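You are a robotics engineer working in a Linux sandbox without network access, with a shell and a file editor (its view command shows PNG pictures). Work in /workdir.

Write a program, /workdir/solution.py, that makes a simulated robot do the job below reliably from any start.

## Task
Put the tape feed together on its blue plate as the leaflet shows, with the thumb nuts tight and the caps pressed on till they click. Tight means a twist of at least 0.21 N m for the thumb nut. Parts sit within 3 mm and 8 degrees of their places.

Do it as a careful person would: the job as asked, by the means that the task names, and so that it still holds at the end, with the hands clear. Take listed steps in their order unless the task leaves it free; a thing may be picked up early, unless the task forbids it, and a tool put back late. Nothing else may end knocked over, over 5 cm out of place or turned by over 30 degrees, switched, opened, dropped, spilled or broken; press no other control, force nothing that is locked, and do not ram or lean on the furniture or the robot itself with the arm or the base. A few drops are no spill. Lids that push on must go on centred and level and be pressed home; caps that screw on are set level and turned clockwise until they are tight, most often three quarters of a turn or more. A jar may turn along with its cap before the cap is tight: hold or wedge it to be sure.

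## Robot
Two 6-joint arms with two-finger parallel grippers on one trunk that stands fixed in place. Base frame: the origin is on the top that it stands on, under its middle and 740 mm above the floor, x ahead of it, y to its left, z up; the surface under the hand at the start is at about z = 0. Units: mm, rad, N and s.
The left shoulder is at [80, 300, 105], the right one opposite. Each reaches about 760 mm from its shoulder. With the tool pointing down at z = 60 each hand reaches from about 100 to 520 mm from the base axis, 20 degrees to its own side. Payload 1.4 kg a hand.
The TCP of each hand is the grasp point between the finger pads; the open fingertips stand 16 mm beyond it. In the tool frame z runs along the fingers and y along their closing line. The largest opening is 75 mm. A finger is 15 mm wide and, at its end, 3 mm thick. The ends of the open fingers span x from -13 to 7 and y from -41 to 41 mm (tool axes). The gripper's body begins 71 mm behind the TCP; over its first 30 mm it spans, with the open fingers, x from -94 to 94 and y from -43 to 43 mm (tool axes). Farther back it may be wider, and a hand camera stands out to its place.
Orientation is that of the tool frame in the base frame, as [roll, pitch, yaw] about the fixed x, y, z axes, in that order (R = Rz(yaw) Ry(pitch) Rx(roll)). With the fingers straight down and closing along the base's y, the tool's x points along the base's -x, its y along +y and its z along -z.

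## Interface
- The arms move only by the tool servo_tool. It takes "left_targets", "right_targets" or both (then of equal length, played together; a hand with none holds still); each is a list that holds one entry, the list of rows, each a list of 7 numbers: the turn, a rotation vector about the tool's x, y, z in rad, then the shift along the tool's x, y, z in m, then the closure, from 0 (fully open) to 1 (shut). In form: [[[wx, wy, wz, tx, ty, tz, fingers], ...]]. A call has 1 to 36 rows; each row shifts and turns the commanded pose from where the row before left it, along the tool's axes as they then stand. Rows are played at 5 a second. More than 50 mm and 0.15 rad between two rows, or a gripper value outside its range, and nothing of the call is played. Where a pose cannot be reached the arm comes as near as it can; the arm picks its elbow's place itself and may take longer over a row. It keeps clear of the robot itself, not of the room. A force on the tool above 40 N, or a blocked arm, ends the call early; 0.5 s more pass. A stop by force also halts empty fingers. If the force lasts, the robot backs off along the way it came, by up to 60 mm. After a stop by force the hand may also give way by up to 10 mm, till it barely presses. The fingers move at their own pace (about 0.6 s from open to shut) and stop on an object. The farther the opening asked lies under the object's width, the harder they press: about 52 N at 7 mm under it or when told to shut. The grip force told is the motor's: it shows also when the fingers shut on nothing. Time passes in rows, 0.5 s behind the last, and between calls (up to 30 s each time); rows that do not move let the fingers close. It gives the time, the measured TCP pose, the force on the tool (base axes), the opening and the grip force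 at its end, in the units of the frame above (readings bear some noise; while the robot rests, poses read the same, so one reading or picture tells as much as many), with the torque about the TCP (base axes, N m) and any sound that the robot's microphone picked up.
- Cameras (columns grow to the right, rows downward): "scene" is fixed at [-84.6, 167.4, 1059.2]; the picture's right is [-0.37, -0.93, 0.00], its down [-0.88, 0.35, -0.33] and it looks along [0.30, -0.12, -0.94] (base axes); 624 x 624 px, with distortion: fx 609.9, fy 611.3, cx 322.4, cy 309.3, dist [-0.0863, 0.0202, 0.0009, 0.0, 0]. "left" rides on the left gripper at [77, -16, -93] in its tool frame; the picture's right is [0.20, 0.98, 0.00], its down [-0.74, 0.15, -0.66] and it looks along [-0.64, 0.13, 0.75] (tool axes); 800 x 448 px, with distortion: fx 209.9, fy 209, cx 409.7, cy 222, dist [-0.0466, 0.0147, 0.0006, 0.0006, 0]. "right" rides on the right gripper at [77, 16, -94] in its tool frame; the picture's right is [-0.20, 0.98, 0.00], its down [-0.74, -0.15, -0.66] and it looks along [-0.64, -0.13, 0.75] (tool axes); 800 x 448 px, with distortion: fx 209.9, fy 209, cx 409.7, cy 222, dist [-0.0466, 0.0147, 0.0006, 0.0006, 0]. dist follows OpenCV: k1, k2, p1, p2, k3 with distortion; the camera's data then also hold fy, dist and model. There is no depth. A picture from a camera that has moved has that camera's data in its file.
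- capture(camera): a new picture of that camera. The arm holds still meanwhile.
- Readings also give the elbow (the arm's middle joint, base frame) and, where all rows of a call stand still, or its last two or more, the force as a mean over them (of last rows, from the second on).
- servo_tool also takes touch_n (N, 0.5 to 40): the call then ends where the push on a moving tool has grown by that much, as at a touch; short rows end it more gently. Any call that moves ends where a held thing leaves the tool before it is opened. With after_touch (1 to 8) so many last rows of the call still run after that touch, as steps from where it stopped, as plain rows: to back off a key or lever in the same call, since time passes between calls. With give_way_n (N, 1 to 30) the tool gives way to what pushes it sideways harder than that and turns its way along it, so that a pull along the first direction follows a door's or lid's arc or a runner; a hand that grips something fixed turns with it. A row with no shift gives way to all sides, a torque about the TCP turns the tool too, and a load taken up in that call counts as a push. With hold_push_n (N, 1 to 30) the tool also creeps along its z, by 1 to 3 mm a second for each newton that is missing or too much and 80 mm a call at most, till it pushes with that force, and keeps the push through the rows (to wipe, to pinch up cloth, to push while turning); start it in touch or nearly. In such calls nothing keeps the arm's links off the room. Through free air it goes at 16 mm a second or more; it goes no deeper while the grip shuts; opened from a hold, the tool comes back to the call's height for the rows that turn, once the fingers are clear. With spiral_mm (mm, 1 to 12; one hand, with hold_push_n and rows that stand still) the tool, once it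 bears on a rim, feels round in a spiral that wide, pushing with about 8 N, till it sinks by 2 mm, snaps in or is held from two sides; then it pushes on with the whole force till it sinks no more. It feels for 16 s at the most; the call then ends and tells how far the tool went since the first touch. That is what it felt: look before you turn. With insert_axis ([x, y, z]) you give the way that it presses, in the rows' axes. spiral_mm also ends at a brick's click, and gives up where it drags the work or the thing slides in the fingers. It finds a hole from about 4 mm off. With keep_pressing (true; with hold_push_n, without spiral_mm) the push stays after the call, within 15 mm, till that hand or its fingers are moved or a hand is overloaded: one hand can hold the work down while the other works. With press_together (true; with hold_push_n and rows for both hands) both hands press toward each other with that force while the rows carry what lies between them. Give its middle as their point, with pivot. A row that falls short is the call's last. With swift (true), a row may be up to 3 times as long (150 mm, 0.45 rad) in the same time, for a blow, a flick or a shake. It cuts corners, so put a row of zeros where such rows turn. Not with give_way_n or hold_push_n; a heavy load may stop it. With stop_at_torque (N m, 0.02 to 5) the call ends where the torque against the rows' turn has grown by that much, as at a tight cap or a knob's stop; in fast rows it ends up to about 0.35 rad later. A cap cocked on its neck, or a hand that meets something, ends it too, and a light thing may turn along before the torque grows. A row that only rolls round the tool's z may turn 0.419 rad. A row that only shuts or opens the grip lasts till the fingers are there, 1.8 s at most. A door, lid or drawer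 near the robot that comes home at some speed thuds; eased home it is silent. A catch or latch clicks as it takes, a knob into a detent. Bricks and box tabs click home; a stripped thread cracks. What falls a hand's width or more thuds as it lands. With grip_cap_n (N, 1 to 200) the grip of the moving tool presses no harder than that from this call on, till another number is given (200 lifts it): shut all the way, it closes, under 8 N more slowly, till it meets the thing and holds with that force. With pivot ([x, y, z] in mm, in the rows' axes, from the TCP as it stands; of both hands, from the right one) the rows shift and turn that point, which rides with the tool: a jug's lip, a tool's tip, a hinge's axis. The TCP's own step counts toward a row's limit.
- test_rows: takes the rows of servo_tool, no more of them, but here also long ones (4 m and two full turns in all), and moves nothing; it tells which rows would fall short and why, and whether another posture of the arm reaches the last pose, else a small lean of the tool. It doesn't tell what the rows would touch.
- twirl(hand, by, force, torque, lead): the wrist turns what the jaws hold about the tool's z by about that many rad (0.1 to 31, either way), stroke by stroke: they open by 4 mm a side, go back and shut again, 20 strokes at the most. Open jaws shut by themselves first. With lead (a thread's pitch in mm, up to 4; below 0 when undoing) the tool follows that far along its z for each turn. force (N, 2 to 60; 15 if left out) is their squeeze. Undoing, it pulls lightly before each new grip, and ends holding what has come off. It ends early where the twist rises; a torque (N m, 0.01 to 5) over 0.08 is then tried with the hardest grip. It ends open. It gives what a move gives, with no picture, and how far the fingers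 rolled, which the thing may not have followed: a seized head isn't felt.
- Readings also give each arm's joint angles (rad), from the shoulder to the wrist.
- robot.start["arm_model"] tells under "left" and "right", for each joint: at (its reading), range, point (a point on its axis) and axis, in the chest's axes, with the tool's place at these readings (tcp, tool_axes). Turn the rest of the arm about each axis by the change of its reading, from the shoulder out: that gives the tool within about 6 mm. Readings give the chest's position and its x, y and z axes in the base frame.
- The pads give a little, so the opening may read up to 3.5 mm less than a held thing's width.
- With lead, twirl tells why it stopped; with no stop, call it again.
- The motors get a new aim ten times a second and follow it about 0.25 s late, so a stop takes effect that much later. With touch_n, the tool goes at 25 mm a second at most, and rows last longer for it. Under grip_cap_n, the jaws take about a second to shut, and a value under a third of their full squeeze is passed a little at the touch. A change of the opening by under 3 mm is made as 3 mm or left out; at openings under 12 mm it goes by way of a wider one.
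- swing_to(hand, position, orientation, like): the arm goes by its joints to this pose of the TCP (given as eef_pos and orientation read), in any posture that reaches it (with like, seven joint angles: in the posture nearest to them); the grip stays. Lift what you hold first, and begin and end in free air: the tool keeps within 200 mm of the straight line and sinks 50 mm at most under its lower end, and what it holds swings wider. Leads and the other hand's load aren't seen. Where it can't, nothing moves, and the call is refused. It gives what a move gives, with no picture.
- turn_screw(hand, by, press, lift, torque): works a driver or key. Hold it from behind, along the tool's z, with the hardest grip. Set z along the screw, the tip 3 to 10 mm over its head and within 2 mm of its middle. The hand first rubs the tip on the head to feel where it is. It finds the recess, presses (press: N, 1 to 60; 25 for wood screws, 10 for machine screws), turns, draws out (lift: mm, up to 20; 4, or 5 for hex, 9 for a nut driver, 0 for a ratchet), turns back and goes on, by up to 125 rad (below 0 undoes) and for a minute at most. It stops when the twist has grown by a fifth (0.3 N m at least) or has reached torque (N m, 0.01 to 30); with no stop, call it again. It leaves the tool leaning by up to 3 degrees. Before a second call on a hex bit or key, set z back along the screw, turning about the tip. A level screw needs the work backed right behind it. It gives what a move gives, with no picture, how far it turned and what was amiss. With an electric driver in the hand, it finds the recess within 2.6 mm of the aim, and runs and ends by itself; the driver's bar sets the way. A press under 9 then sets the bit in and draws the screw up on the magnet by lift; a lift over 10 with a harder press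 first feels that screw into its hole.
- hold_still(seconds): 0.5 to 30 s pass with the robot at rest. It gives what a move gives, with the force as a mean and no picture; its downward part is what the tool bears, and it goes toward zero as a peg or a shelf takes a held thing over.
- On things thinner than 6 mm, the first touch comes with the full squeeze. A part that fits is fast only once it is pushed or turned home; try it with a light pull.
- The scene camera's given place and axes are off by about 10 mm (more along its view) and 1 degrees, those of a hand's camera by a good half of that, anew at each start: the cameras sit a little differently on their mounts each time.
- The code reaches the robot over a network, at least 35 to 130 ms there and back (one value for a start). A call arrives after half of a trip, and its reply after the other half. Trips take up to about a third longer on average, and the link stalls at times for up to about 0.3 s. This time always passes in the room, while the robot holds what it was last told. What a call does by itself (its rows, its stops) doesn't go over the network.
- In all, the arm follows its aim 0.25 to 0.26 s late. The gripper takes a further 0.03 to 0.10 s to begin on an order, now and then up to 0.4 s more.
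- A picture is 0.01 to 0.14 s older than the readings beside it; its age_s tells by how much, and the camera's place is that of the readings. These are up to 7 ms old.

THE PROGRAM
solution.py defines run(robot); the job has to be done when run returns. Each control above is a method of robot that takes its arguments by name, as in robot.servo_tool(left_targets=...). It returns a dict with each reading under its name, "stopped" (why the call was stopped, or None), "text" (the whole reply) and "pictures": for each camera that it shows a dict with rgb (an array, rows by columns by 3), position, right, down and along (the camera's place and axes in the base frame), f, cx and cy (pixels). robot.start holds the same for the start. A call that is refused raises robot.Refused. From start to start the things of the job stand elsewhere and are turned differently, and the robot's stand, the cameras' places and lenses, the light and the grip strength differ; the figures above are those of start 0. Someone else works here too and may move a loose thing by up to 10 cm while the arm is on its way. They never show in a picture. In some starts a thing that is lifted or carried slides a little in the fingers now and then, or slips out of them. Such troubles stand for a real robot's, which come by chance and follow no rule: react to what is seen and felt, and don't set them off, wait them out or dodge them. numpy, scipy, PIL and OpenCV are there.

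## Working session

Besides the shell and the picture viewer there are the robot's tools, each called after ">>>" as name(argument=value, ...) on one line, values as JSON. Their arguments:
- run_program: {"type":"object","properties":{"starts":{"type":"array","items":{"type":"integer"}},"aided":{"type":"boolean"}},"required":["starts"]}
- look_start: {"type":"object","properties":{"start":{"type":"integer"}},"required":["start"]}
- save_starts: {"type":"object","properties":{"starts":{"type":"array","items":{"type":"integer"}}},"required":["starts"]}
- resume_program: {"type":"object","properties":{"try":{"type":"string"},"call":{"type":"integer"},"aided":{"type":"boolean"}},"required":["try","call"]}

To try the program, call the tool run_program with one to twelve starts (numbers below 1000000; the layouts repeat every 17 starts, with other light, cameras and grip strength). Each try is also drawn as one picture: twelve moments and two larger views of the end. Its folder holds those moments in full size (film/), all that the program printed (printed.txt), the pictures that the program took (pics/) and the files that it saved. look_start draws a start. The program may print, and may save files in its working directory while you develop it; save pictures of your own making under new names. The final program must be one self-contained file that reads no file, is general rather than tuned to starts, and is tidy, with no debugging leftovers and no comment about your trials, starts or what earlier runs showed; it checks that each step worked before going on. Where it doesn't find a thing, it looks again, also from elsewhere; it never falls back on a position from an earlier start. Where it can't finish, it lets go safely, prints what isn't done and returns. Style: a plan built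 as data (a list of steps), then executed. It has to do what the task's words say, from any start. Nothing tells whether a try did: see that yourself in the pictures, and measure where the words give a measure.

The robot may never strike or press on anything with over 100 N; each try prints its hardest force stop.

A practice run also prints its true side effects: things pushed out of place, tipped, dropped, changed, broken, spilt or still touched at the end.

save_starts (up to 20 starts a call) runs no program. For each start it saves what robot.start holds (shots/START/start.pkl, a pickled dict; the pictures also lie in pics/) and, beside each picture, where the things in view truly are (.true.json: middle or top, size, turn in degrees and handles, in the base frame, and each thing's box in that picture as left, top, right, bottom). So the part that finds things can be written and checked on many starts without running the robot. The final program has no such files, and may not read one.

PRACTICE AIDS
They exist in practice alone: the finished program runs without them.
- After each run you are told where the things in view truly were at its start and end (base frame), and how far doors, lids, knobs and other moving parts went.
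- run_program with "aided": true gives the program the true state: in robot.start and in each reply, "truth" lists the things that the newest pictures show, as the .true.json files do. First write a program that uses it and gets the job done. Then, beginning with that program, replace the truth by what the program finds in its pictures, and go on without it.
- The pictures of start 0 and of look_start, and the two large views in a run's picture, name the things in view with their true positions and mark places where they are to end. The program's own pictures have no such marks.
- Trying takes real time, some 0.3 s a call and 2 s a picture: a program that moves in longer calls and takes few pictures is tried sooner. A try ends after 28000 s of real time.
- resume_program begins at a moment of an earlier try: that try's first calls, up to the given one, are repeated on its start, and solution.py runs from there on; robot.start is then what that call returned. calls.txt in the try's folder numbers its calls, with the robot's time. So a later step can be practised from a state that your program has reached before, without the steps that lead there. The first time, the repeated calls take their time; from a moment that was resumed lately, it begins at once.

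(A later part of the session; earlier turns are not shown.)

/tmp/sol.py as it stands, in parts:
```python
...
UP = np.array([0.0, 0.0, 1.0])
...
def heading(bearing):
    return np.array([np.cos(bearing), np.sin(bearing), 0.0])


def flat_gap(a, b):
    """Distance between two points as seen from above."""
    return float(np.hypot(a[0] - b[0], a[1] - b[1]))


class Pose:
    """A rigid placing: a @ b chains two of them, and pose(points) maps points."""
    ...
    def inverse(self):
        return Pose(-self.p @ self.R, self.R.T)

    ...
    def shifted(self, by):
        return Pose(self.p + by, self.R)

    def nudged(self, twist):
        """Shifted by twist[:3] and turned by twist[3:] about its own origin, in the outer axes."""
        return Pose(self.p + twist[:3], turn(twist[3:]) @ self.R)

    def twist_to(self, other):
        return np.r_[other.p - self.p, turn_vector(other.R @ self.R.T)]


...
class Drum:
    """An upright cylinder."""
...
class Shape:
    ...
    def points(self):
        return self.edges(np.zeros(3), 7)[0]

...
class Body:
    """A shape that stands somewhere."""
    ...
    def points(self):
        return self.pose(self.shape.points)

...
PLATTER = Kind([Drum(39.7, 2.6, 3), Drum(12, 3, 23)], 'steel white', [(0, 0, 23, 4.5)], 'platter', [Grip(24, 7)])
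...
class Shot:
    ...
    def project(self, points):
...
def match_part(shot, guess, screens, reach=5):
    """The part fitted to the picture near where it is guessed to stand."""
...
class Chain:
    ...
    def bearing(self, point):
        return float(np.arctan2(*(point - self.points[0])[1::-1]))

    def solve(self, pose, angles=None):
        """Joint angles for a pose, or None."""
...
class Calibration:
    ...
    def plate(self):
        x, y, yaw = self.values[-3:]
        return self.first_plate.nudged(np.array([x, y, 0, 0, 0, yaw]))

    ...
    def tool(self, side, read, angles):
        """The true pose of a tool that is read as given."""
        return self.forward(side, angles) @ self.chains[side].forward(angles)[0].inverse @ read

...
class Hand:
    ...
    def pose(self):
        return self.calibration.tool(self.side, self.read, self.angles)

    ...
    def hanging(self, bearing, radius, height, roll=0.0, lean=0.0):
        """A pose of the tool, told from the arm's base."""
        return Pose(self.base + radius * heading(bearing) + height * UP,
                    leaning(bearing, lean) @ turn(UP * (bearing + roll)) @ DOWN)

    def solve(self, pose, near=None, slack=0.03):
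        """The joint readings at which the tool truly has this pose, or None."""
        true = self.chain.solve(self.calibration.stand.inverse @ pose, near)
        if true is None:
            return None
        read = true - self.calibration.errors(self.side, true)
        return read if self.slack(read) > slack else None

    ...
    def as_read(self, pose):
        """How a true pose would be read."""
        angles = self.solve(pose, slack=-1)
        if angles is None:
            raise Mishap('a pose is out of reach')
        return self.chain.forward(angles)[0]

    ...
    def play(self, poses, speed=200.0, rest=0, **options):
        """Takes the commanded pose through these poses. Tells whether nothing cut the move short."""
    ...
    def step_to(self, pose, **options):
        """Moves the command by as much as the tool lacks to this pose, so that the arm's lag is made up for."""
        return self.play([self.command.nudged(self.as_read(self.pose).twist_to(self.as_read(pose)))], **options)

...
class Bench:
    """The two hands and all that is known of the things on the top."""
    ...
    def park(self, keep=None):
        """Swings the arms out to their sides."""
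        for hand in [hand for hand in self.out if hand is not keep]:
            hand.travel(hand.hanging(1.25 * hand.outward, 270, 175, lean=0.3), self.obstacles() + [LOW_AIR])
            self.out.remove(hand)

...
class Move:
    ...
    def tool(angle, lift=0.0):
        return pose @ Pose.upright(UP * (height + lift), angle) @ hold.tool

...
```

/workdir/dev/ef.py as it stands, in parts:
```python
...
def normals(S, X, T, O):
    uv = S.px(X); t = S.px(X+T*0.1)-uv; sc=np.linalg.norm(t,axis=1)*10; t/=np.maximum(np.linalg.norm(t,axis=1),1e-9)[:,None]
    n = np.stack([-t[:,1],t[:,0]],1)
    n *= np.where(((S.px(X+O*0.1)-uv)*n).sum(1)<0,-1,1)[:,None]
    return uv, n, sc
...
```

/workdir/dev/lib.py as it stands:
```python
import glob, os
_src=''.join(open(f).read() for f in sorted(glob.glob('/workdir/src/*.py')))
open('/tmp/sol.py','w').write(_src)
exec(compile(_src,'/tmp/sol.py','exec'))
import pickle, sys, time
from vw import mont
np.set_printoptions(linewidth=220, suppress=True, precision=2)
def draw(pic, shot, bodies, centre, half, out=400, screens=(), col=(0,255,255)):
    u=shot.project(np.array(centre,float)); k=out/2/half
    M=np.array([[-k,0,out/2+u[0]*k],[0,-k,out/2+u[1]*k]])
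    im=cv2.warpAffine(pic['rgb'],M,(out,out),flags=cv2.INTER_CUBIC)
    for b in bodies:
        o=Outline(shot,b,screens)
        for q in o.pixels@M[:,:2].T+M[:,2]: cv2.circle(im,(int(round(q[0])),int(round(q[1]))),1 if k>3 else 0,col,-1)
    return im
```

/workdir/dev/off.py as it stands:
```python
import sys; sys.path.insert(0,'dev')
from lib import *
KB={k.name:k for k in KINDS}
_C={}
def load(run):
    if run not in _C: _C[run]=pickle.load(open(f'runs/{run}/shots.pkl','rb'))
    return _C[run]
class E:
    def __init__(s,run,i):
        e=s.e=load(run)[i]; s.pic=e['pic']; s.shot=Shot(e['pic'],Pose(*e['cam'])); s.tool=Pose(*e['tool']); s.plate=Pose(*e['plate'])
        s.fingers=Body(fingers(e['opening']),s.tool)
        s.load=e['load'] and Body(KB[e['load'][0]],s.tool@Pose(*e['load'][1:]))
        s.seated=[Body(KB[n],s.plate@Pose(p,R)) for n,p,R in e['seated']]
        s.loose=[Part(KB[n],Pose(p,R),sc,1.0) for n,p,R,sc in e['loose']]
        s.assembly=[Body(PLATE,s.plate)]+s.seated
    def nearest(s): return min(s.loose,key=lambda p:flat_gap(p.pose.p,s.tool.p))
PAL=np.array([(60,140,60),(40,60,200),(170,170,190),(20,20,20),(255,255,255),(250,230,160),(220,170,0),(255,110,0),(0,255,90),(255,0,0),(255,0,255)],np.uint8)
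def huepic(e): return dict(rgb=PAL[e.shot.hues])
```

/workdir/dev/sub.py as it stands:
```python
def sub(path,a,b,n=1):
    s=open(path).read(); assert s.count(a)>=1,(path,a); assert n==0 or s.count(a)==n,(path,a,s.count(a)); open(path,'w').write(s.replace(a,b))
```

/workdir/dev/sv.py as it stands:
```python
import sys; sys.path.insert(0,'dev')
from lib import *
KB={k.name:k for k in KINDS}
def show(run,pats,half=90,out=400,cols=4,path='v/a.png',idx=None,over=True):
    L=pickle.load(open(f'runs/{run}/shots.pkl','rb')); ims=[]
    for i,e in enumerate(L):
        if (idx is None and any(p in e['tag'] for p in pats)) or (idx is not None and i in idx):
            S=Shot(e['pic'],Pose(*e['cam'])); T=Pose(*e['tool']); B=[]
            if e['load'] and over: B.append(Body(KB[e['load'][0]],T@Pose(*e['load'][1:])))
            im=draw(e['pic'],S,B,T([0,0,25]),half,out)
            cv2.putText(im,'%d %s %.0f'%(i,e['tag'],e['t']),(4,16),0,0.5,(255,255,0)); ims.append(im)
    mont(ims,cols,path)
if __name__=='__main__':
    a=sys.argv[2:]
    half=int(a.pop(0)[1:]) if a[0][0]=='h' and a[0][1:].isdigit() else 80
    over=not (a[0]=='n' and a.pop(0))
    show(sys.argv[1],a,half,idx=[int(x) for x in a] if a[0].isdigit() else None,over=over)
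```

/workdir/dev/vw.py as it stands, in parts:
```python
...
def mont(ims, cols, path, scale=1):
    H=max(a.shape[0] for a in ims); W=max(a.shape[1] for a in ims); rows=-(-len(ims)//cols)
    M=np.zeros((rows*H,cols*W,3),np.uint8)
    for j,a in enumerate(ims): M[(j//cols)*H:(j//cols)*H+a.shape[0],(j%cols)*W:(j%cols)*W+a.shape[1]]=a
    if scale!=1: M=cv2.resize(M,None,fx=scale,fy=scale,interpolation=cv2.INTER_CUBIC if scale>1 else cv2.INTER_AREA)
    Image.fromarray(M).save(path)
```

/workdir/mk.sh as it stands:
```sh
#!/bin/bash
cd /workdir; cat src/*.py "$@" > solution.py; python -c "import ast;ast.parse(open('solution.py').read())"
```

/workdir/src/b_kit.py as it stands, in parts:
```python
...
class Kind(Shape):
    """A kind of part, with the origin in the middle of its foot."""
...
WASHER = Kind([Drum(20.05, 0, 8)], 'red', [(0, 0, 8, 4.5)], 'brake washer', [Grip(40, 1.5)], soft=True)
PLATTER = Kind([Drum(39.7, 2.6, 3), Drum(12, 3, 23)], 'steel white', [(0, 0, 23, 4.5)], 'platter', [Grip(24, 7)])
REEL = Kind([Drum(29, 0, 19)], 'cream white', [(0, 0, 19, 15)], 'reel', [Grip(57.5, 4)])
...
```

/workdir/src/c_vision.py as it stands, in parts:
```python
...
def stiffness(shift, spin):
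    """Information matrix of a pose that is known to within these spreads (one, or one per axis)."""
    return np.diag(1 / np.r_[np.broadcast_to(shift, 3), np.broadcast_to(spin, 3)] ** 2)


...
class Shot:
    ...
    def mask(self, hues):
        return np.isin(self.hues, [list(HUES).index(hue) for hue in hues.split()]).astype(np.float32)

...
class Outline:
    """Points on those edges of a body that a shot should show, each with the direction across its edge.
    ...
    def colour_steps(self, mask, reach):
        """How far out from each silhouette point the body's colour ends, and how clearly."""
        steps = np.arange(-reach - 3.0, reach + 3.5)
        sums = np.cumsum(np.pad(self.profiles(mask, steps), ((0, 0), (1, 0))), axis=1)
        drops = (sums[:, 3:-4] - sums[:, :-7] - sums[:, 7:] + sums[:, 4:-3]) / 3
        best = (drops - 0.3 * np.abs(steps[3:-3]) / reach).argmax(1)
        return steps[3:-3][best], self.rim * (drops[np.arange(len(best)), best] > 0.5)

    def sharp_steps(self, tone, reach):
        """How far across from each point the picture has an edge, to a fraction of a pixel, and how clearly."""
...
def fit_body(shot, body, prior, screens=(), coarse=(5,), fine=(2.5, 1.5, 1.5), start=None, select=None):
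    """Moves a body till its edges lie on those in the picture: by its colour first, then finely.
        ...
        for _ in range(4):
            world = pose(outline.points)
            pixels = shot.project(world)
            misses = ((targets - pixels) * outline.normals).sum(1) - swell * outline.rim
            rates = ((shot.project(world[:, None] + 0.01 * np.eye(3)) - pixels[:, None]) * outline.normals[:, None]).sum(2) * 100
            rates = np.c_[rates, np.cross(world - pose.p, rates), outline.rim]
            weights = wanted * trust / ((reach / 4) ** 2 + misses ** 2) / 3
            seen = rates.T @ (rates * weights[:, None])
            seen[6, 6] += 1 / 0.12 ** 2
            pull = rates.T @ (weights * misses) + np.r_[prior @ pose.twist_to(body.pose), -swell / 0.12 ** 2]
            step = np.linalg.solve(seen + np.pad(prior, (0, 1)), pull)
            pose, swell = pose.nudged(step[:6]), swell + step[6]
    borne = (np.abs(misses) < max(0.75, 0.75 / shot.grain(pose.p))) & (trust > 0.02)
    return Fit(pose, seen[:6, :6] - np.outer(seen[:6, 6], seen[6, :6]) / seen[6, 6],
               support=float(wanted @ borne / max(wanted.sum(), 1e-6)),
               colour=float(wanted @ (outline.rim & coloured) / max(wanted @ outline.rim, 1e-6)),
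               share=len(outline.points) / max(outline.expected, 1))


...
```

View /workdir/v/a.png

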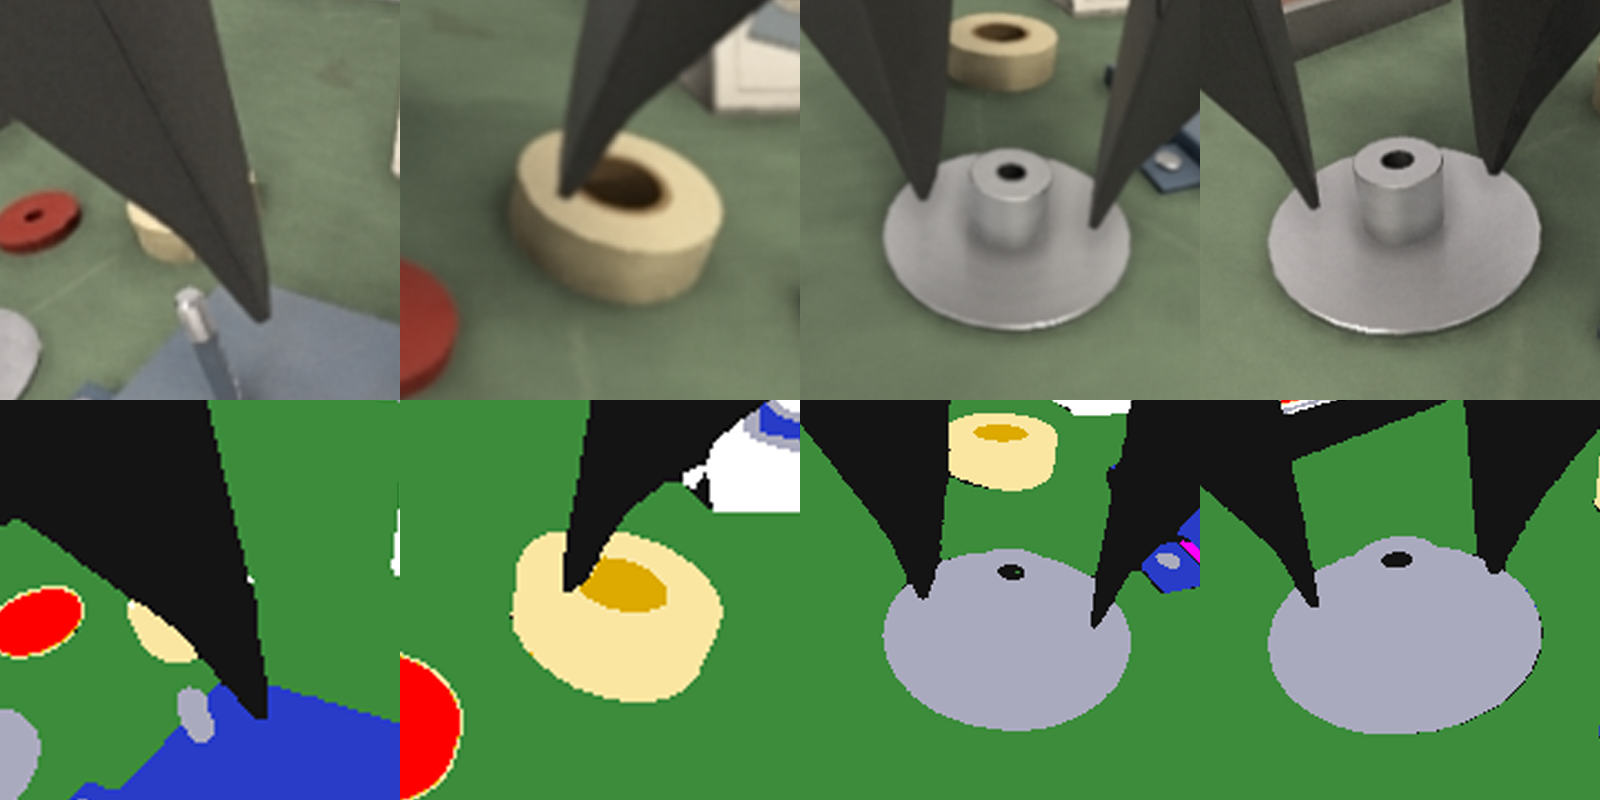

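View /workdir/v/b.png

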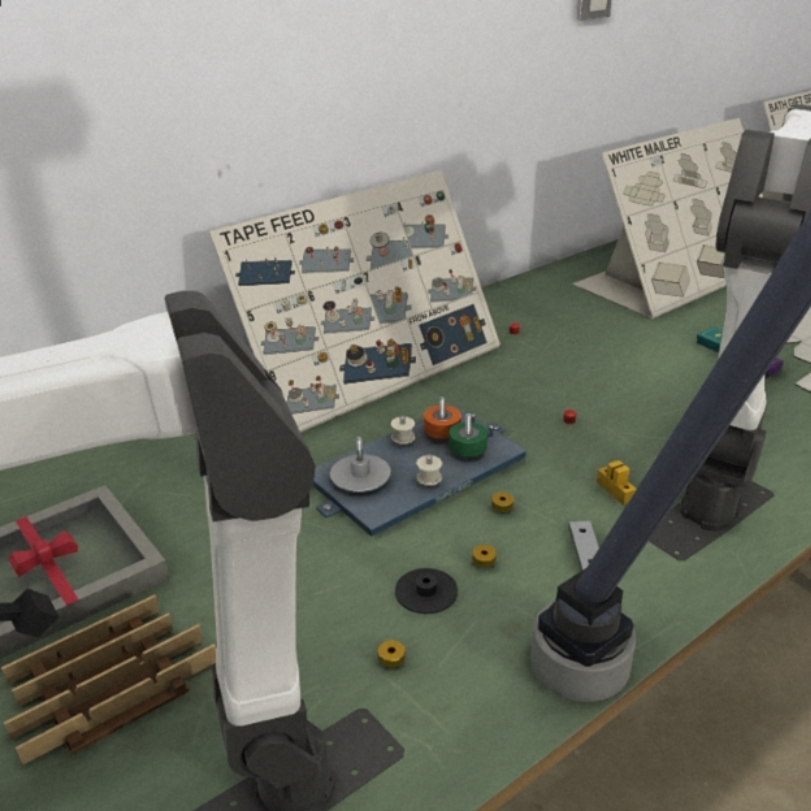

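```bash
cd /workdir; cat > /tmp/v1.py <<'E'
import sys; sys.path.insert(0,'dev')
from off import *
import json,glob
for f in sorted(glob.glob('shots/*/pics/000_scene.true.json'))[:4]:
    d=json.load(open(f)); d=d if isinstance(d,list) else d.get('things',d)
    print([ (t['name'],t['size']) for t in d if 'platter' in t['name'] or 'reel' in t['name'] or 'keeper' in t['name']])
ims=[]
for run,i in (('021_start2',40),('021_start2',43),('021_start5',38),('021_start6',38)):
    e=E(run,i); p=e.nearest(); m=match_part(e.shot,p,[e.fingers],8)
    print(run,i,p.pose.p,m.pose.p,m.score)
    ims.append(draw(e.pic,e.shot,[p],p.pose.p+[0,0,8],70,400,[e.fingers]))
    ims.append(draw(e.pic,e.shot,[m],p.pose.p+[0,0,8],70,400,[e.fingers]))
mont(ims,4,'v/a.png')
E
python /tmp/v1.py
```

```text
[('reel platter', [78.0, 78.0, 23.0]), ('small tape reel', [58.0, 58.0, 19.0]), ('keeper disc', [70.0, 70.0, 16.0])]
[('reel platter', [78.0, 78.0, 23.0]), ('small tape reel', [58.0, 58.0, 19.0]), ('keeper disc', [70.0, 70.0, 16.0])]
[('reel platter', [78.0, 78.0, 23.0]), ('small tape reel', [58.0, 58.0, 19.0]), ('keeper disc', [70.0, 70.0, 16.0])]
[('reel platter', [78.0, 78.0, 23.0]), ('small tape reel', [58.0, 58.0, 19.0]), ('keeper disc', [70.0, 70.0, 16.0])]
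021_start2 40 [349.89 128.68   0.85] [345.45 130.06   3.79] 0.12558329961377826
021_start2 43 [355.65 132.98   2.36] [349.3  125.79   4.94] 0.1992169649542682
021_start5 38 [328.25 243.07   1.37] [324.85 243.04   4.8 ] 0.2871865248403197
021_start6 38 [340.19 156.34   1.17] [338.48 156.94   3.84] 0.16948082784029878
```

View /workdir/v/a.png

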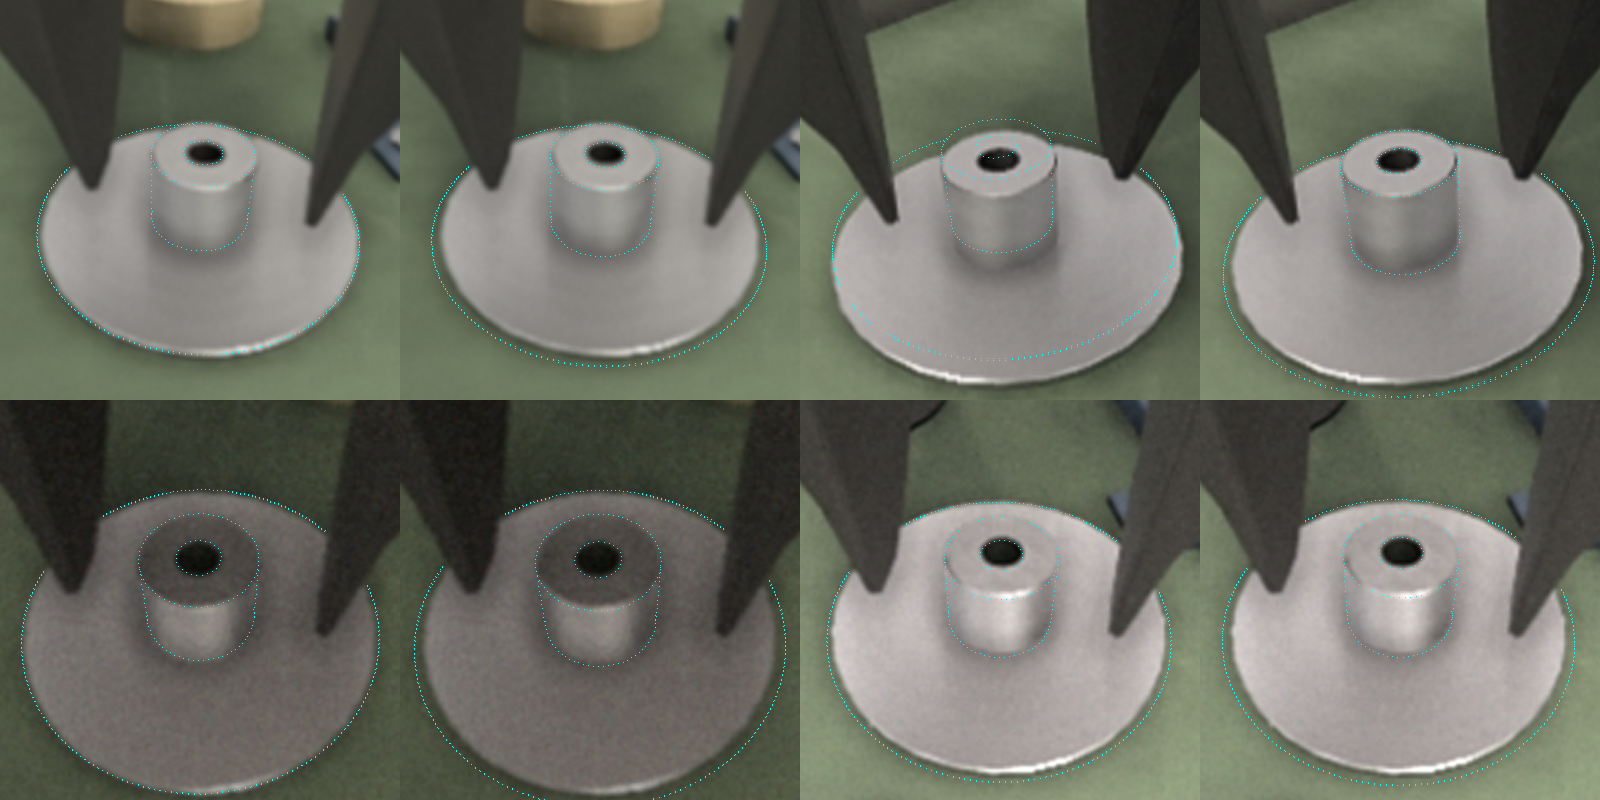

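```bash
cd /workdir; cat > /tmp/v1.py <<'E'
import sys; sys.path.insert(0,'dev')
from off import *
run,i='021_start5',38
e=E(run,i); p=e.nearest()
prior=stiffness([15, 15, 1.5], [0.004, 0.004, 0.2])
for co,fi in (((8,),()),((8,4),()),((8,),(2.5,)),((8,),(2.5,1.5,1.5)),((),(5,)),((),(5,3)),((),(5,3,2,1.5,1.5))):
    f=fit_body(e.shot,p,prior,[e.fingers],co,fi); print(co,fi,f.pose.p-p.pose.p,'%.2f %.2f'%(f.support,f.colour))
o=Outline(e.shot,p,[e.fingers]); r=np.hypot(*o.points[:,:2].T)
off,tr=o.colour_steps(e.shot.mask(PLATTER.hues),8); off2,tr2=o.sharp_steps(e.shot.tone,2.5)
for name,m in (('disc lo',(r>30)&(o.points[:,2]<2.8)),('disc hi',(r>30)&(o.points[:,2]>2.8)),('hubtop',(abs(r-12)<1)&(o.points[:,2]>22.9)),('hubfoot',(abs(r-12)<1)&(o.points[:,2]<3.1)),('side',(abs(r-12)<1)&(o.points[:,2]>3.1)&(o.points[:,2]<22.9)),('hole',r<6)):
    print(name,m.sum(),'rim %.2f w %.2f'%(o.rim[m].mean(),o.weights[m].mean()),'col off %.2f tr %.2f'%(off[m].mean(),tr[m].mean()),'sharp %.2f %.2f tr %.2f'%(off2[m].mean(),off2[m].std(),tr2[m].mean()))
E
python /tmp/v1.py; sed -n '/^def guess_parts/,/^def find_parts/p' src/c_vision.py | tail -12
```

```text
(8,) () [ 0.14  0.14 -0.96] 0.67 1.00
(8, 4) () [-0.43  0.17 -0.17] 0.67 1.00
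(8,) (2.5,) [-1.79  0.02  1.9 ] 0.88 1.00
(8,) (2.5, 1.5, 1.5) [-2.59 -0.03  2.56] 0.41 0.33
() (5,) [-0.84  0.04  0.57] 0.63 1.00
() (5, 3) [-2.01  0.08  2.13] 0.94 1.00
() (5, 3, 2, 1.5, 1.5) [-3.4  -0.03  3.43] 0.50 0.57
disc lo 182 rim 0.65 w 0.63 col off -1.04 tr 0.65 sharp -0.25 0.99 tr 1.00
disc hi 199 rim 1.00 w 0.93 col off -0.50 tr 1.00 sharp -1.00 0.57 tr 1.00
hubtop 71 rim 0.00 w 0.97 col off 2.49 tr 0.00 sharp -0.06 0.54 tr 0.94
hubfoot 37 rim 0.00 w 0.95 col off 0.00 tr 0.00 sharp -0.20 1.44 tr 0.69
side 24 rim 0.00 w 0.65 col off 0.00 tr 0.00 sharp -0.50 1.14 tr 0.55
hole 26 rim 0.00 w 0.97 col off -0.50 tr 0.00 sharp -0.01 0.44 tr 1.00
    for blob in shot.blobs(kind.hues):
        middle = shot.on_level(centroid(blob), kind.height / 2)
        if not shot.grain(middle) < grain or any(screen.cuts(shot.pose.p, middle, 0)[0] for screen in screens):
            continue
        yaws = [0] if kind.round else np.arange(12) * np.pi / 12
        bodies = [Body(kind, Pose.upright((*middle[0, :2], 0), yaw)) for yaw in yaws]
        likeness = [overlap(blob, shot.hull(body)) for body in bodies]
        if max(likeness) > 0.4:
            yield bodies[np.argmax(likeness)]


def find_parts(shot, screens, grain=3.0, expected=()):
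```

```bash
cd /workdir; cat > dev/t23.py <<'E'
"""joint fit of the radii/heights of a kind's circles over all close shots; usage: t23.py kind"""
import sys,glob,os; sys.path.insert(0,'dev')
from off import *
from scipy.optimize import least_squares
name=sys.argv[1]; kind=KB[name]
circles=eval(sys.argv[2]) # [(r,z,free_r,free_z)]
data=[]
for d in sorted(glob.glob('runs/02*/shots.pkl')+glob.glob('runs/016*/shots.pkl')):
    run=d.split('/')[1]; L=load(run)
    for i,e in enumerate(L):
        if 'pick_up' not in e['tag'] or not e['loose']: continue
        s=E(run,i)
        if s.load: b=s.load
        else:
            b=s.nearest()
            if s.tool.p[2]>45: continue
        if b.shape is not kind: continue
        data.append((run,i,s.shot,b.pose,s.fingers,s.load is not None))
    _=__import__('off')._C.clear()
print(len(data))
def edges(shot,pose,fing,cs,reach):
    sh=eval(sys.argv[3])(cs); eye=pose.inverse(shot.pose.p); out=[]
    o=Outline(shot,Body(sh,pose),[fing]); off,tr=o.sharp_steps(shot.tone,reach)
    r=np.hypot(*o.points[:,:2].T); cls=np.full(len(r),-1)
    for k,(cr,cz,*_) in enumerate(cs): cls[(abs(r-cr)<0.01)&(abs(o.points[:,2]-cz)<0.01)]=k
    m=(cls>=0)&(tr*o.weights>0.3)
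    return cls[m],o.points[m,:2]/r[m,None],o.pixels[m]+o.normals[m]*off[m,None],o.normals[m]
cs=[list(c) for c in circles]; poses=[d[3] for d in data]
poses=[fit_body(d[2],Body(eval(sys.argv[3])(cs),d[3]),stiffness([15,15,3],[0.004,0.004,0.2]),[d[4]],(12,6,4),()).pose for d in data]
free=[(k,j) for k,c in enumerate(cs) for j in (0,1) if c[2+j]]
for reach in (4,3,2,1.5,1.5):
    obs=[edges(d[2],p,d[4],cs,reach) for d,p in zip(data,poses)]
    def res(x,split=False):
        C=np.array([c[:2] for c in cs],float)
        for (k,j),v in zip(free,x): C[k,j]+=v
        R=[]
        for n,(d,p,(cl,u,t,nr)) in enumerate(zip(data,poses,obs)):
            y=x[len(free)+5*n:len(free)+5*n+5]; q=p.nudged(np.r_[y[:3],y[3:]/100,0])
            R.append(((t-d[2].project(q(np.c_[u*C[cl,:1],C[cl,1]])))*nr).sum(1))
            if not split: R.append(y[3:]*(1 if d[5] else 3))
        return R if split else np.concatenate(R)
    x=least_squares(res,np.zeros(len(free)+5*len(data)),loss='cauchy',f_scale=0.5,max_nfev=12).x
    rr=res(x,True)
    for (k,j),v in zip(free,x): cs[k][j]+=v
    poses=[p.nudged(np.r_[y[:3],y[3:]/100,0]) for p,y in zip(poses,x[len(free):].reshape(-1,5))]
print([(round(c[0],2),round(c[1],2)) for c in cs])
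print('z table',np.round([p.p[2] for p,d in zip(poses,data) if not d[5]],1))
print('hand dz',np.round([p.p[2]-d[3].p[2] for p,d in zip(poses,data) if d[5]],1))
for k in range(len(cs)):
    a=[r[o[0]==k] for r,o in zip(rr,obs)]; print(k,'n',sum(map(len,a))//len(a),'mean',np.round([x.mean() for x in a if len(x)][:14],1),'sd %.2f'%np.concatenate(a).std())
E
python dev/t23.py platter "[(38.9,3,0,0),(12,23,1,1),(4.5,23,1,1)]" "lambda c:Shape([Drum(c[0][0],2.9,3),Drum(c[1][0],3,c[1][1])],'steel white',[(0,0,c[2][1]+0.0,c[2][0])] if c[2][1]>=c[1][1]-0.2 else [(0,0,c[2][1],c[2][0])])" 2>&1 | tail -8
```

```text
22
[(38.9, 3), (np.float64(11.67), np.float64(23.96)), (np.float64(4.51), np.float64(23.84))]
z table [-0.2 -0.5  0.1  1.   1.2 -0.   1.5  0.2  1.6  0.6  0.9  0.1]
hand dz [-2.4 -1.6 -3.5 -3.  -2.7 -2.8 -3.5 -3.7 -3.1 -3.6]
0 n 182 mean [ 0. -0. -0. -0. -0. -0.  0.  0. -0. -0. -0. -0.  0.  0.] sd 0.22
1 n 53 mean [ 0.  -0.1  0.1  0.1  0.   0.  -0.3 -0.3 -0.3 -0.1 -0.1  0.  -0.3 -0.3] sd 0.48
2 n 25 mean [-0.1 -0.   0.1  0.1  0.   0.  -0.  -0.1 -0.1 -0.2 -0.1 -0.1 -0.  -0.1] sd 0.16
```

```bash
cd /workdir; f(){ echo "== $1"; python dev/t23.py "$@" 2>&1 | tail -9 | sed 's/np.float64//g' > /tmp/o_$$_$2_${1// /_}; }; 
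(python dev/t23.py reel "[(29,19,0,0),(29,0,1,1),(15,19,1,0)]" "lambda c:Shape([Drum(c[0][0],18.9,19),Drum(c[1][0],c[1][1],18.9)],'cream white',[(0,0,19,c[2][0])])" > /tmp/o1 2>&1 &
python dev/t23.py keeper "[(35,3,0,0),(11.8,16,1,1),(4.5,16,1,1)]" "lambda c:Shape([Drum(c[0][0],2.9,3),Drum(c[1][0],3,c[1][1])],'black',[(0,0,c[2][1],c[2][0])])" > /tmp/o2 2>&1 &
wait)
(python dev/t23.py "drive roller" "[(25.6,22,0,0),(25.6,0,1,1),(13.7,22,1,0),(7.1,22,1,0)]" "lambda c:Shape([Drum(c[0][0],21.9,22),Drum(c[1][0],c[1][1],21.9)],'green',[(0,0,22,c[2][0]),(0,0,22,c[3][0])])" > /tmp/o3 2>&1 &
python dev/t23.py "guide roller" "[(16,24,0,0),(16,2,1,1),(4.5,24,1,0)]" "lambda c:Shape([Drum(c[0][0],23.9,24),Drum(12,2,23.9),Drum(c[1][0],c[1][1]-0.1,c[1][1])],'white cream steel',[(0,0,24,c[2][0])])" > /tmp/o4 2>&1 &
wait); for i in 1 2 3 4; do sed 's/np.float64//g' /tmp/o$i | cut -c1-200; done; python - <<'E'
import json
d=json.load(open('shots/0/pics/000_scene.true.json')); d=d if isinstance(d,list) else d.get('things',d)
print({t['name']:t['size'] for t in d})
E
```

```text
numpy/_core/_methods.py:222: RuntimeWarning: Degrees of freedom <= 0 for slice
  ret = _var(a, axis=axis, dtype=dtype, out=out, ddof=ddof,
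numpy/_core/_methods.py:180: RuntimeWarning: invalid value encountered in divide
  arrmean = um.true_divide(arrmean, div, out=arrmean,
numpy/_core/_methods.py:214: RuntimeWarning: invalid value encountered in scalar divide
  ret = ret.dtype.type(ret / rcount)
18
[(29, 19), ((29.08), (0.82)), ((-27.96), 19)]
z table [-0.1 -1.1  1.4  0.   0.7  1.8  1.1  1.2  1.8]
hand dz [ 0.   0.7  1.2  1.3  0.1  1.2 -0.1  0.5  0.8]
0 n 142 mean [ 0.  -0.  -0.   0.1 -0.  -0.   0.   0.  -0.  -0.  -0.  -0.  -0.   0. ] sd 0.25
1 n 66 mean [-0.1  0.  -0.1  0.1 -0.1  0.  -0.1 -0.  -0.   0.  -0.1 -0.  -0.  -0. ] sd 0.26
2 n 0 mean [] sd nan
18
[(35, 3), ((11.83), (17.25)), ((4.49), (17.81))]
z table [-0.6  2.   1.1 -0.5  1.2  2.  -0.5 -0.3  0.7]
hand dz [-0.4  0.2  1.2 -0.6 -0.8 -0.7 -0.8 -0.5 -1. ]
0 n 172 mean [ 0. -0. -0.  0. -0. -0.  0.  0. -0.  0. -0. -0. -0.  0.] sd 0.22
1 n 44 mean [ 0.1  0.1  0.  -0.1 -0.  -0.4  0.4  0.  -0.  -0.   0.2 -0.2  0.1  0. ] sd 0.52
2 n 26 mean [-0.  -0.   0.1 -0.  -0.   0.1  0.1  0.2 -0.1  0.1 -0.1 -0.  -0.1 -0.1] sd 0.19
numpy/_core/_methods.py:222: RuntimeWarning: Degrees of freedom <= 0 for slice
  ret = _var(a, axis=axis, dtype=dtype, out=out, ddof=ddof,
numpy/_core/_methods.py:180: RuntimeWarning: invalid value encountered in divide
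  arrmean = um.true_divide(arrmean, div, out=arrmean,
numpy/_core/_methods.py:214: RuntimeWarning: invalid value encountered in scalar divide
  ret = ret.dtype.type(ret / rcount)
20
[(25.6, 22), ((25.63), (0.57)), ((18.01), 22), ((8.69), 22)]
z table [ 0.9  2.8  0.3  0.3  0.9  1.5  0.9 -0.3 -0.   0.4]
hand dz [-0.6 -0.2 -0.3  0.4  0.1 -0.2  0.6 -0.2  0.6 -0.2]
0 n 115 mean [ 0.  -0.  -0.  -0.   0.  -0.  -0.   0.1 -0.   0.   0.  -0.   0.  -0. ] sd 0.28
1 n 63 mean [-0.  0. -0.  0. -0.  0. -0.  0.  0.  0. -0.  0. -0.  0.] sd 0.14
2 n 0 mean [] sd nan
3 n 0 mean [] sd nan
numpy/_core/_methods.py:222: RuntimeWarning: Degrees of freedom <= 0 for slice
  ret = _var(a, axis=axis, dtype=dtype, out=out, ddof=ddof,
numpy/_core/_methods.py:180: RuntimeWarning: invalid value encountered in divide
  arrmean = um.true_divide(arrmean, div, out=arrmean,
numpy/_core/_methods.py:214: RuntimeWarning: invalid value encountered in scalar divide
  ret = ret.dtype.type(ret / rcount)
40
[(16, 24), ((16.17), (1.88)), ((-100.52), 24)]
z table [ 1.8 -0.8  3.3  1.1 -0.5  2.3  1.2  0.5  0.5  0.7  3.8 -0.6  2.2 -0.2 -0.3  0.6  1.1  1.7  0.3  0.6]
hand dz [-0.5 -9.  -0.9 -0.2 -0.1  1.5  1.1 -1.  -0.5 -0.9  1.2  1.3 -1.  -0.3  2.8  0.8 -0.5 -0.4  0.1  1.6]
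0 n 84 mean [-0.1 -0.2  0.2  0.1  0.   0.1 -0.   0.  -0.2 -0.1 -0.  -0.  -0.   0.1] sd 0.42
1 n 55 mean [ 0.  -0.1 -0.   0.4  0.  -0.1  0.  -0.1  0.  -0.  -0.1 -0.1  0.   0. ] sd 0.34
2 n 0 mean [] sd nan
{'brake washer': [40.0, 40.0, 8.0], 'reel platter': [78.0, 78.0, 23.0], 'small tape reel': [58.0, 58.0, 19.0], 'keeper disc': [70.0, 70.0, 16.0], 'roller bush': [24.0, 24.0, 10.0], 'drive roller': [51.0, 51.0, 22.0], 'pinch roller': [51.0, 51.0, 22.0], 'roller bridge': [26.0, 88.0, 10.0], 'guide roller': [32.0, 32.0, 24.0], 'tape guide': [18.0, 56.0, 40.0], 'thumb nut': [28.0, 28.0, 15.0], 'post cap': [18.0, 18.0, 16.0]}
```

```bash
cd /workdir; awk '/STEP 16/,/thread_on ->/' runs/021_start1/log.txt | cut -c1-150 | grep -v shot | sed 's/ op .*//; s/^ *//; s/  */ /g' | head -60; python dev/sv.py 021_start1 h45 107 108 109 110 111 112 113 114
```

```text
984 STEP 16 thumb nut on the near axle
984 allowed_move -> cost 0.8 left lean 0.24 grip(27.5,0) from [ 164.2 -172. -0.3] yaw -1.35 score 0.94 to [337.7 18.5 54.6] yaw -0.79 final
988 take_in thumb nut 164,-170 0.92
991 fit thumb nut sup 0.88 col 1.00 sh 1.00 moved [-2.3 -1.9 0.3 -0. 0. 0.4]
998 take_hold off [-0.1 0.5 0.5]
999 fit thumb nut sup 0.98 col 1.00 sh 0.77 moved [ 0.4 -1. 1.5 -2.5 -0.7 -0.1]
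999 pick_up -> None
1003 fit thumb nut sup 0.98 col 0.89 sh 0.75 moved [ 0.5 -0.2 -0.4 -0.2 -0. 0.1]
1003 fit plate sup 0.86 col 0.88 sh 0.30 moved [-0.6 1.1 0.9 0.2 0.2 0.2]
1006 . 2 p [-30.1 -63.2 91.3] yaw -0.84 lag [ 0.1 -0.5 1.9] F [2.2, -1.9, 5.6] T [0.02, -0.01, 0.01]
1007 . 2 p [-30.7 -63.4 89.9] yaw -0.84 lag [-0.6 -0.9 6.6] F [-0.5, 1.5, 12.8] T [0.04, 0.02, -0.02]
1007 lower -> 6.19
1009 fit thumb nut sup 0.99 col 0.84 sh 0.75 moved [ 0.1 -0.1 -0.3 0.1 -0. -0. ]
1009 fit plate sup 0.84 col 0.88 sh 0.30 moved [ 0.2 -0.2 -0.3 0. 0. 0.1]
1015 . 2 p [-30.8 -64.3 90.9] yaw -0.84 lag [-0.9 -2.1 3.6] F [1.9, -1.1, 8.6] T [0.01, 0.02, 0.05]
1016 . 2 p [-30. -63. 89.4] yaw -0.83 lag [-1.1 -1.2 8.1] F [-0.4, -0.9, 16.9] T [0.02, 0.0, 0.04]
1016 lower -> 6.40
1018 fit thumb nut sup 0.99 col 0.84 sh 0.75 moved [ 0.2 -0.1 -0.2 -0.1 0.1 0.1]
1018 fit plate sup 0.87 col 0.87 sh 0.30 moved [ 0. -0.6 -0.1 0.1 0.1 -0.1]
1023 . 2 p [-31.8 -63. 91.5] yaw -0.84 lag [-1.2 -1.4 1.5] F [1.3, -2.4, 6.9] T [0.03, 0.05, 0.02]
1024 . 2 p [-31.7 -62.6 90.1] yaw -0.84 lag [-1.9 -0.8 6.1] F [0.9, -0.6, 14.4] T [0.03, 0.0, -0.04]
1024 lower -> 6.62
1026 fit thumb nut sup 0.95 col 0.84 sh 0.75 moved [-0.5 0.4 0.6 0.1 0.1 0. ]
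1026 fit plate sup 0.86 col 0.87 sh 0.31 moved [-0.2 -0.1 -0.1 0.1 -0. -0.1]
1029 . 2 p [-30.9 -63.5 91.3] yaw -0.84 lag [-0.9 -1.2 3.2] F [1.5, -2.0, 9.4] T [0.04, -0.01, -0.02]
1030 . 2 p [-30.9 -63.6 89.6] yaw -0.84 lag [-2.5 0.3 7.6] F [-0.5, 1.5, 14.8] T [0.03, 0.04, -0.01]
1030 lower -> 6.89
1032 fit thumb nut sup 0.96 col 0.83 sh 0.75 moved [ 0.3 -0.3 -0.3 -0.1 -0.2 -0. ]
1032 fit plate sup 0.86 col 0.86 sh 0.31 moved [-0.4 -0.3 0.1 0.1 0.1 -0.2]
1036 . 2 p [-31.1 -61.5 91.2] yaw -0.84 lag [-0.2 -2.9 2.1] F [2.1, -2.3, 7.5] T [0.02, 0.0, 0.03]
1037 . 2 p [-31.1 -61.4 89.8] yaw -0.84 lag [-1.6 -1.2 6.7] F [-0.3, -0.9, 15.1] T [0.02, -0.02, 0.05]
1037 lower -> 6.47
1038 fit thumb nut sup 0.98 col 0.83 sh 0.76 moved [ 0.3 -0.3 -0.4 -0.2 0. 0.1]
1038 fit plate sup 0.81 col 0.85 sh 0.30 moved [ 0.5 0.2 0. -0.1 0.2 0.4]
1043 . 2 p [-30.4 -64.1 91.4] yaw -0.83 lag [-1.8 -1.2 0.8] F [1.4, -1.2, 3.4] T [0.05, 0.05, 0.02]
1044 . 2 p [-30.5 -63.7 90. ] yaw -0.83 lag [-2.2 -0.8 5.5] F [0.5, -1.2, 14.0] T [0.04, 0.01, 0.06]
1044 lower -> 6.27
1046 fit thumb nut sup 0.98 col 0.84 sh 0.75 moved [-0.4 0.3 0.4 0.1 0.1 0. ]
1046 fit plate sup 0.86 col 0.87 sh 0.31 moved [-0. -0.1 0.1 0.1 0.1 0.1]
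1051 . 2 p [-31.3 -62.3 91.3] yaw -0.84 lag [-1.3 -1.4 1.7] F [1.5, -1.2, 6.7] T [0.02, 0.03, -0.03]
1052 . 2 p [-31. -61.5 89.8] yaw -0.84 lag [-0.8 -1. 6.3] F [-0.3, 0.3, 14.8] T [-0.01, -0.03, -0.03]
1052 lower -> 6.56
1054 fit thumb nut sup 0.99 col 0.86 sh 0.75 moved [-0.1 0.1 0. 0.1 0.2 0. ]
1054 fit plate sup 0.87 col 0.88 sh 0.30 moved [-0.4 0.2 -0.1 0.2 0. 0.1]
1057 . 2 p [-30.4 -64.1 91.3] yaw -0.84 lag [-1.6 -1.7 2.7] F [1.4, -1.7, 7.5] T [0.03, 0.04, 0.0]
1058 . 2 p [-30.2 -63.8 89.8] yaw -0.84 lag [-3.4 0.2 7.2] F [0.0, -1.0, 15.8] T [0.03, 0.01, 0.0]
1059 . 2 p [-30.2 -63.9 88.2] yaw -0.84 lag [-4.9 2. 11.6] F [-2.4, 2.0, 21.2] T [0.04, 0.01, 0.0]
1059 lower -> 5.37
1062 fit thumb nut sup 0.98 col 0.89 sh 0.81 moved [-0.9 0.6 1.4 0.5 0.4 -0. ]
1062 fit plate sup 0.84 col 0.86 sh 0.30 moved [ 0.1 -0.3 1. 0.2 -0.2 -0. ]
1066 . 2 p [-28. -64.6 89.5] yaw -0.84 lag [-0.1 -0.4 0.5] F [0.0, -0.7, 2.1] T [0.03, 0.08, 0.02]
1066 . 2 p [-29. -65.3 84.1] yaw -0.84 lag [ 0.3 -1. 1.1] F [-0.6, 0.4, 0.2] T [0.01, 0.01, -0.01]
1067 . 1 p [-28.5 -64.7 82.4] yaw -0.84 lag [ 1.1 -0.9 3.1] F [2.5, -2.4, 7.9] T [0.09, 0.2, 0.02]
1067 lower -> -0.03
1067 thread_on -> [337.4 18. 55.2] yaw -0.80
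```

View /workdir/v/a.png

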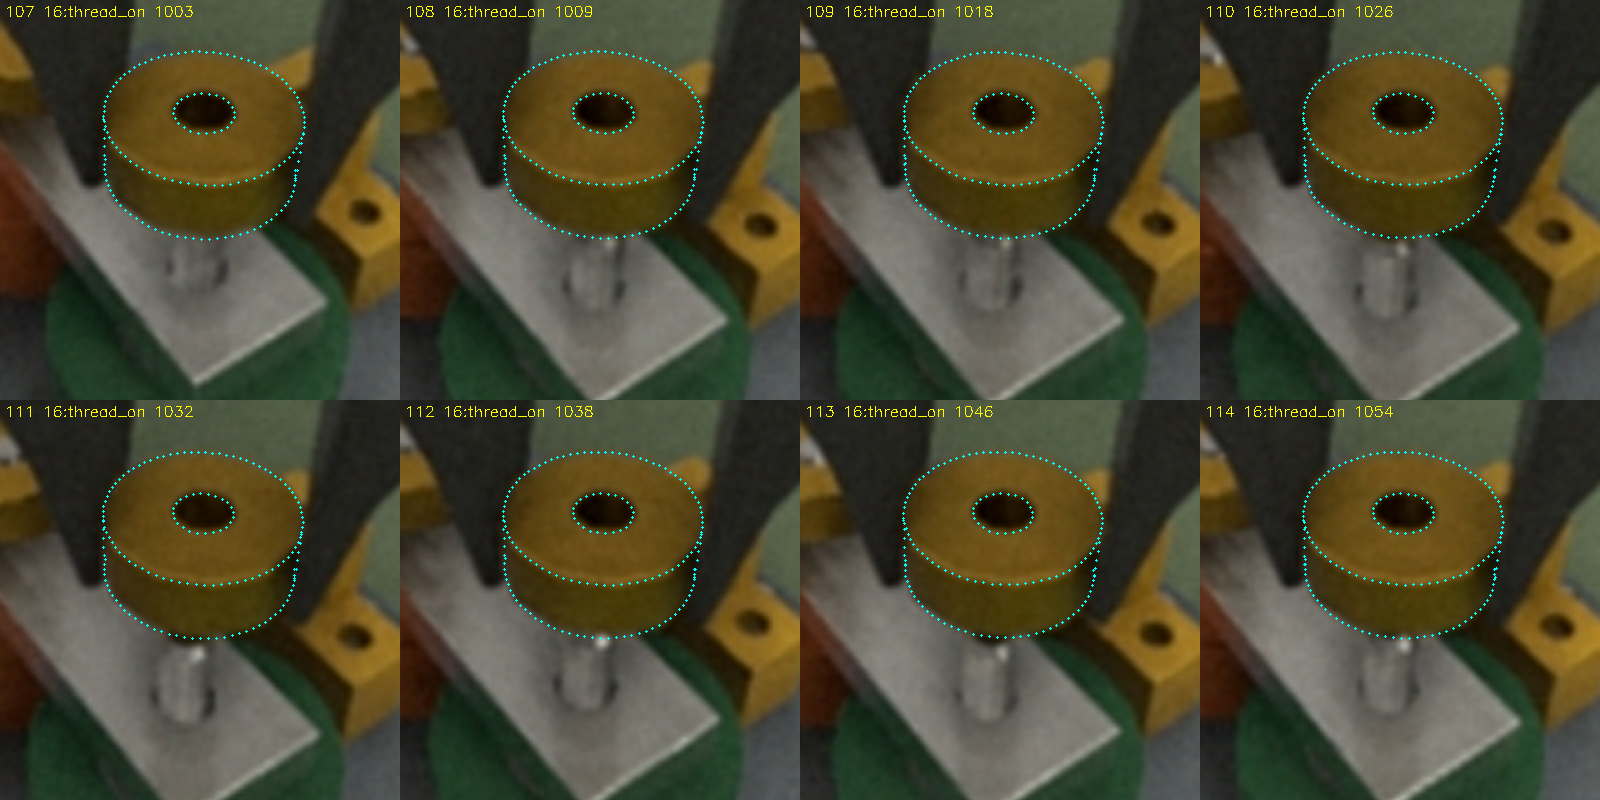

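```bash
cd /workdir; cat > /tmp/e1.py <<'E'
import sys; sys.path.insert(0,'dev')
from sub import sub
sub('src/b_kit.py',"Kind([Drum(39.7, 2.6, 3), Drum(12, 3, 23)]","Kind([Drum(38.9, 1.8, 2.4), Drum(11.75, 2.4, 23)]")
sub('src/c_vision.py',"""            seen[6, 6] += 1 / 0.12 ** 2
            pull = rates.T @ (weights * misses) + np.r_[prior @ pose.twist_to(body.pose), -swell / 0.12 ** 2]
""","""            firmness = 1 / 0.12 ** 2 + 2 * seen[6, 6]
            seen[6, 6] += firmness
            pull = rates.T @ (weights * misses) + np.r_[prior @ pose.twist_to(body.pose), -swell * firmness]
""")
E
python /tmp/e1.py; cat > dev/e5.py <<'E'

def run(robot):
    import pickle
    bench=Bench(robot); out=[]
    rng=np.random.default_rng(int(abs(bench.calibration.plate.p[1])))
    hand=bench.hands[int(rng.integers(2))]
    bench.park(keep=hand)
    def err(goal):
        d=hand.pose.p-goal.p; b=hand.chain.bearing(goal.p); return (d@heading(b),d@heading(b+np.pi/2),d[2])
    for n in range(7):
        while True:
            goal=hand.hanging(-hand.outward*rng.uniform(0.4,0.9),rng.uniform(290,420),112,rng.choice([0,0,0.6,-0.6,1.1]),rng.choice([0,0.12,0.24,0.36]))
            if hand.solve(goal.shifted(UP*18),slack=0.06) is not None: break
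        for strat in ('old','steady2','half2','steady3','old','steady2','half2','steady3'):
            if n==0 or rng.random()<0.5:
                hand.play([hand.as_read(goal.shifted(UP*18+np.r_[rng.normal(0,12,2),0]))],speed=100)
            hand.play([hand.as_read(goal.shifted(UP*15))],speed=100)
            hand.step_to(goal.shifted(UP*9),speed=40); E=[err(goal)]
            aim=goal.shifted(np.r_[rng.normal(0,0.7,2),0])
            if strat=='old':
                for count, above in enumerate((4, 2.5, 2, 2, 2, 2, 2, 2)):
                    hand.step_to(aim.shifted(UP*above), speed=30); E.append(err(aim))
                    if count and flat_gap(hand.pose.p, aim.p) < 0.7: break
                hand.step_to(Pose(np.r_[aim.p[:2],hand.pose.p[2]-3],aim.R),speed=25); E.append(err(aim))
            else:
                stride=int(strat[-1]); gain=0.5 if strat[0]=='h' else 1
                for k in range(8):
                    tw=hand.pose.twist_to(aim)*(gain if k else 1); tw[2]=-stride
                    hand.step_to(hand.pose.nudged(tw),speed=25); E.append(err(aim))
                    if E[-1][2]<-2: break
            out.append((n,strat,E))
    pickle.dump(out,open('e5.pkl','wb'))
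E
./mk.sh dev/e5.py
```

```text
(no output)
```

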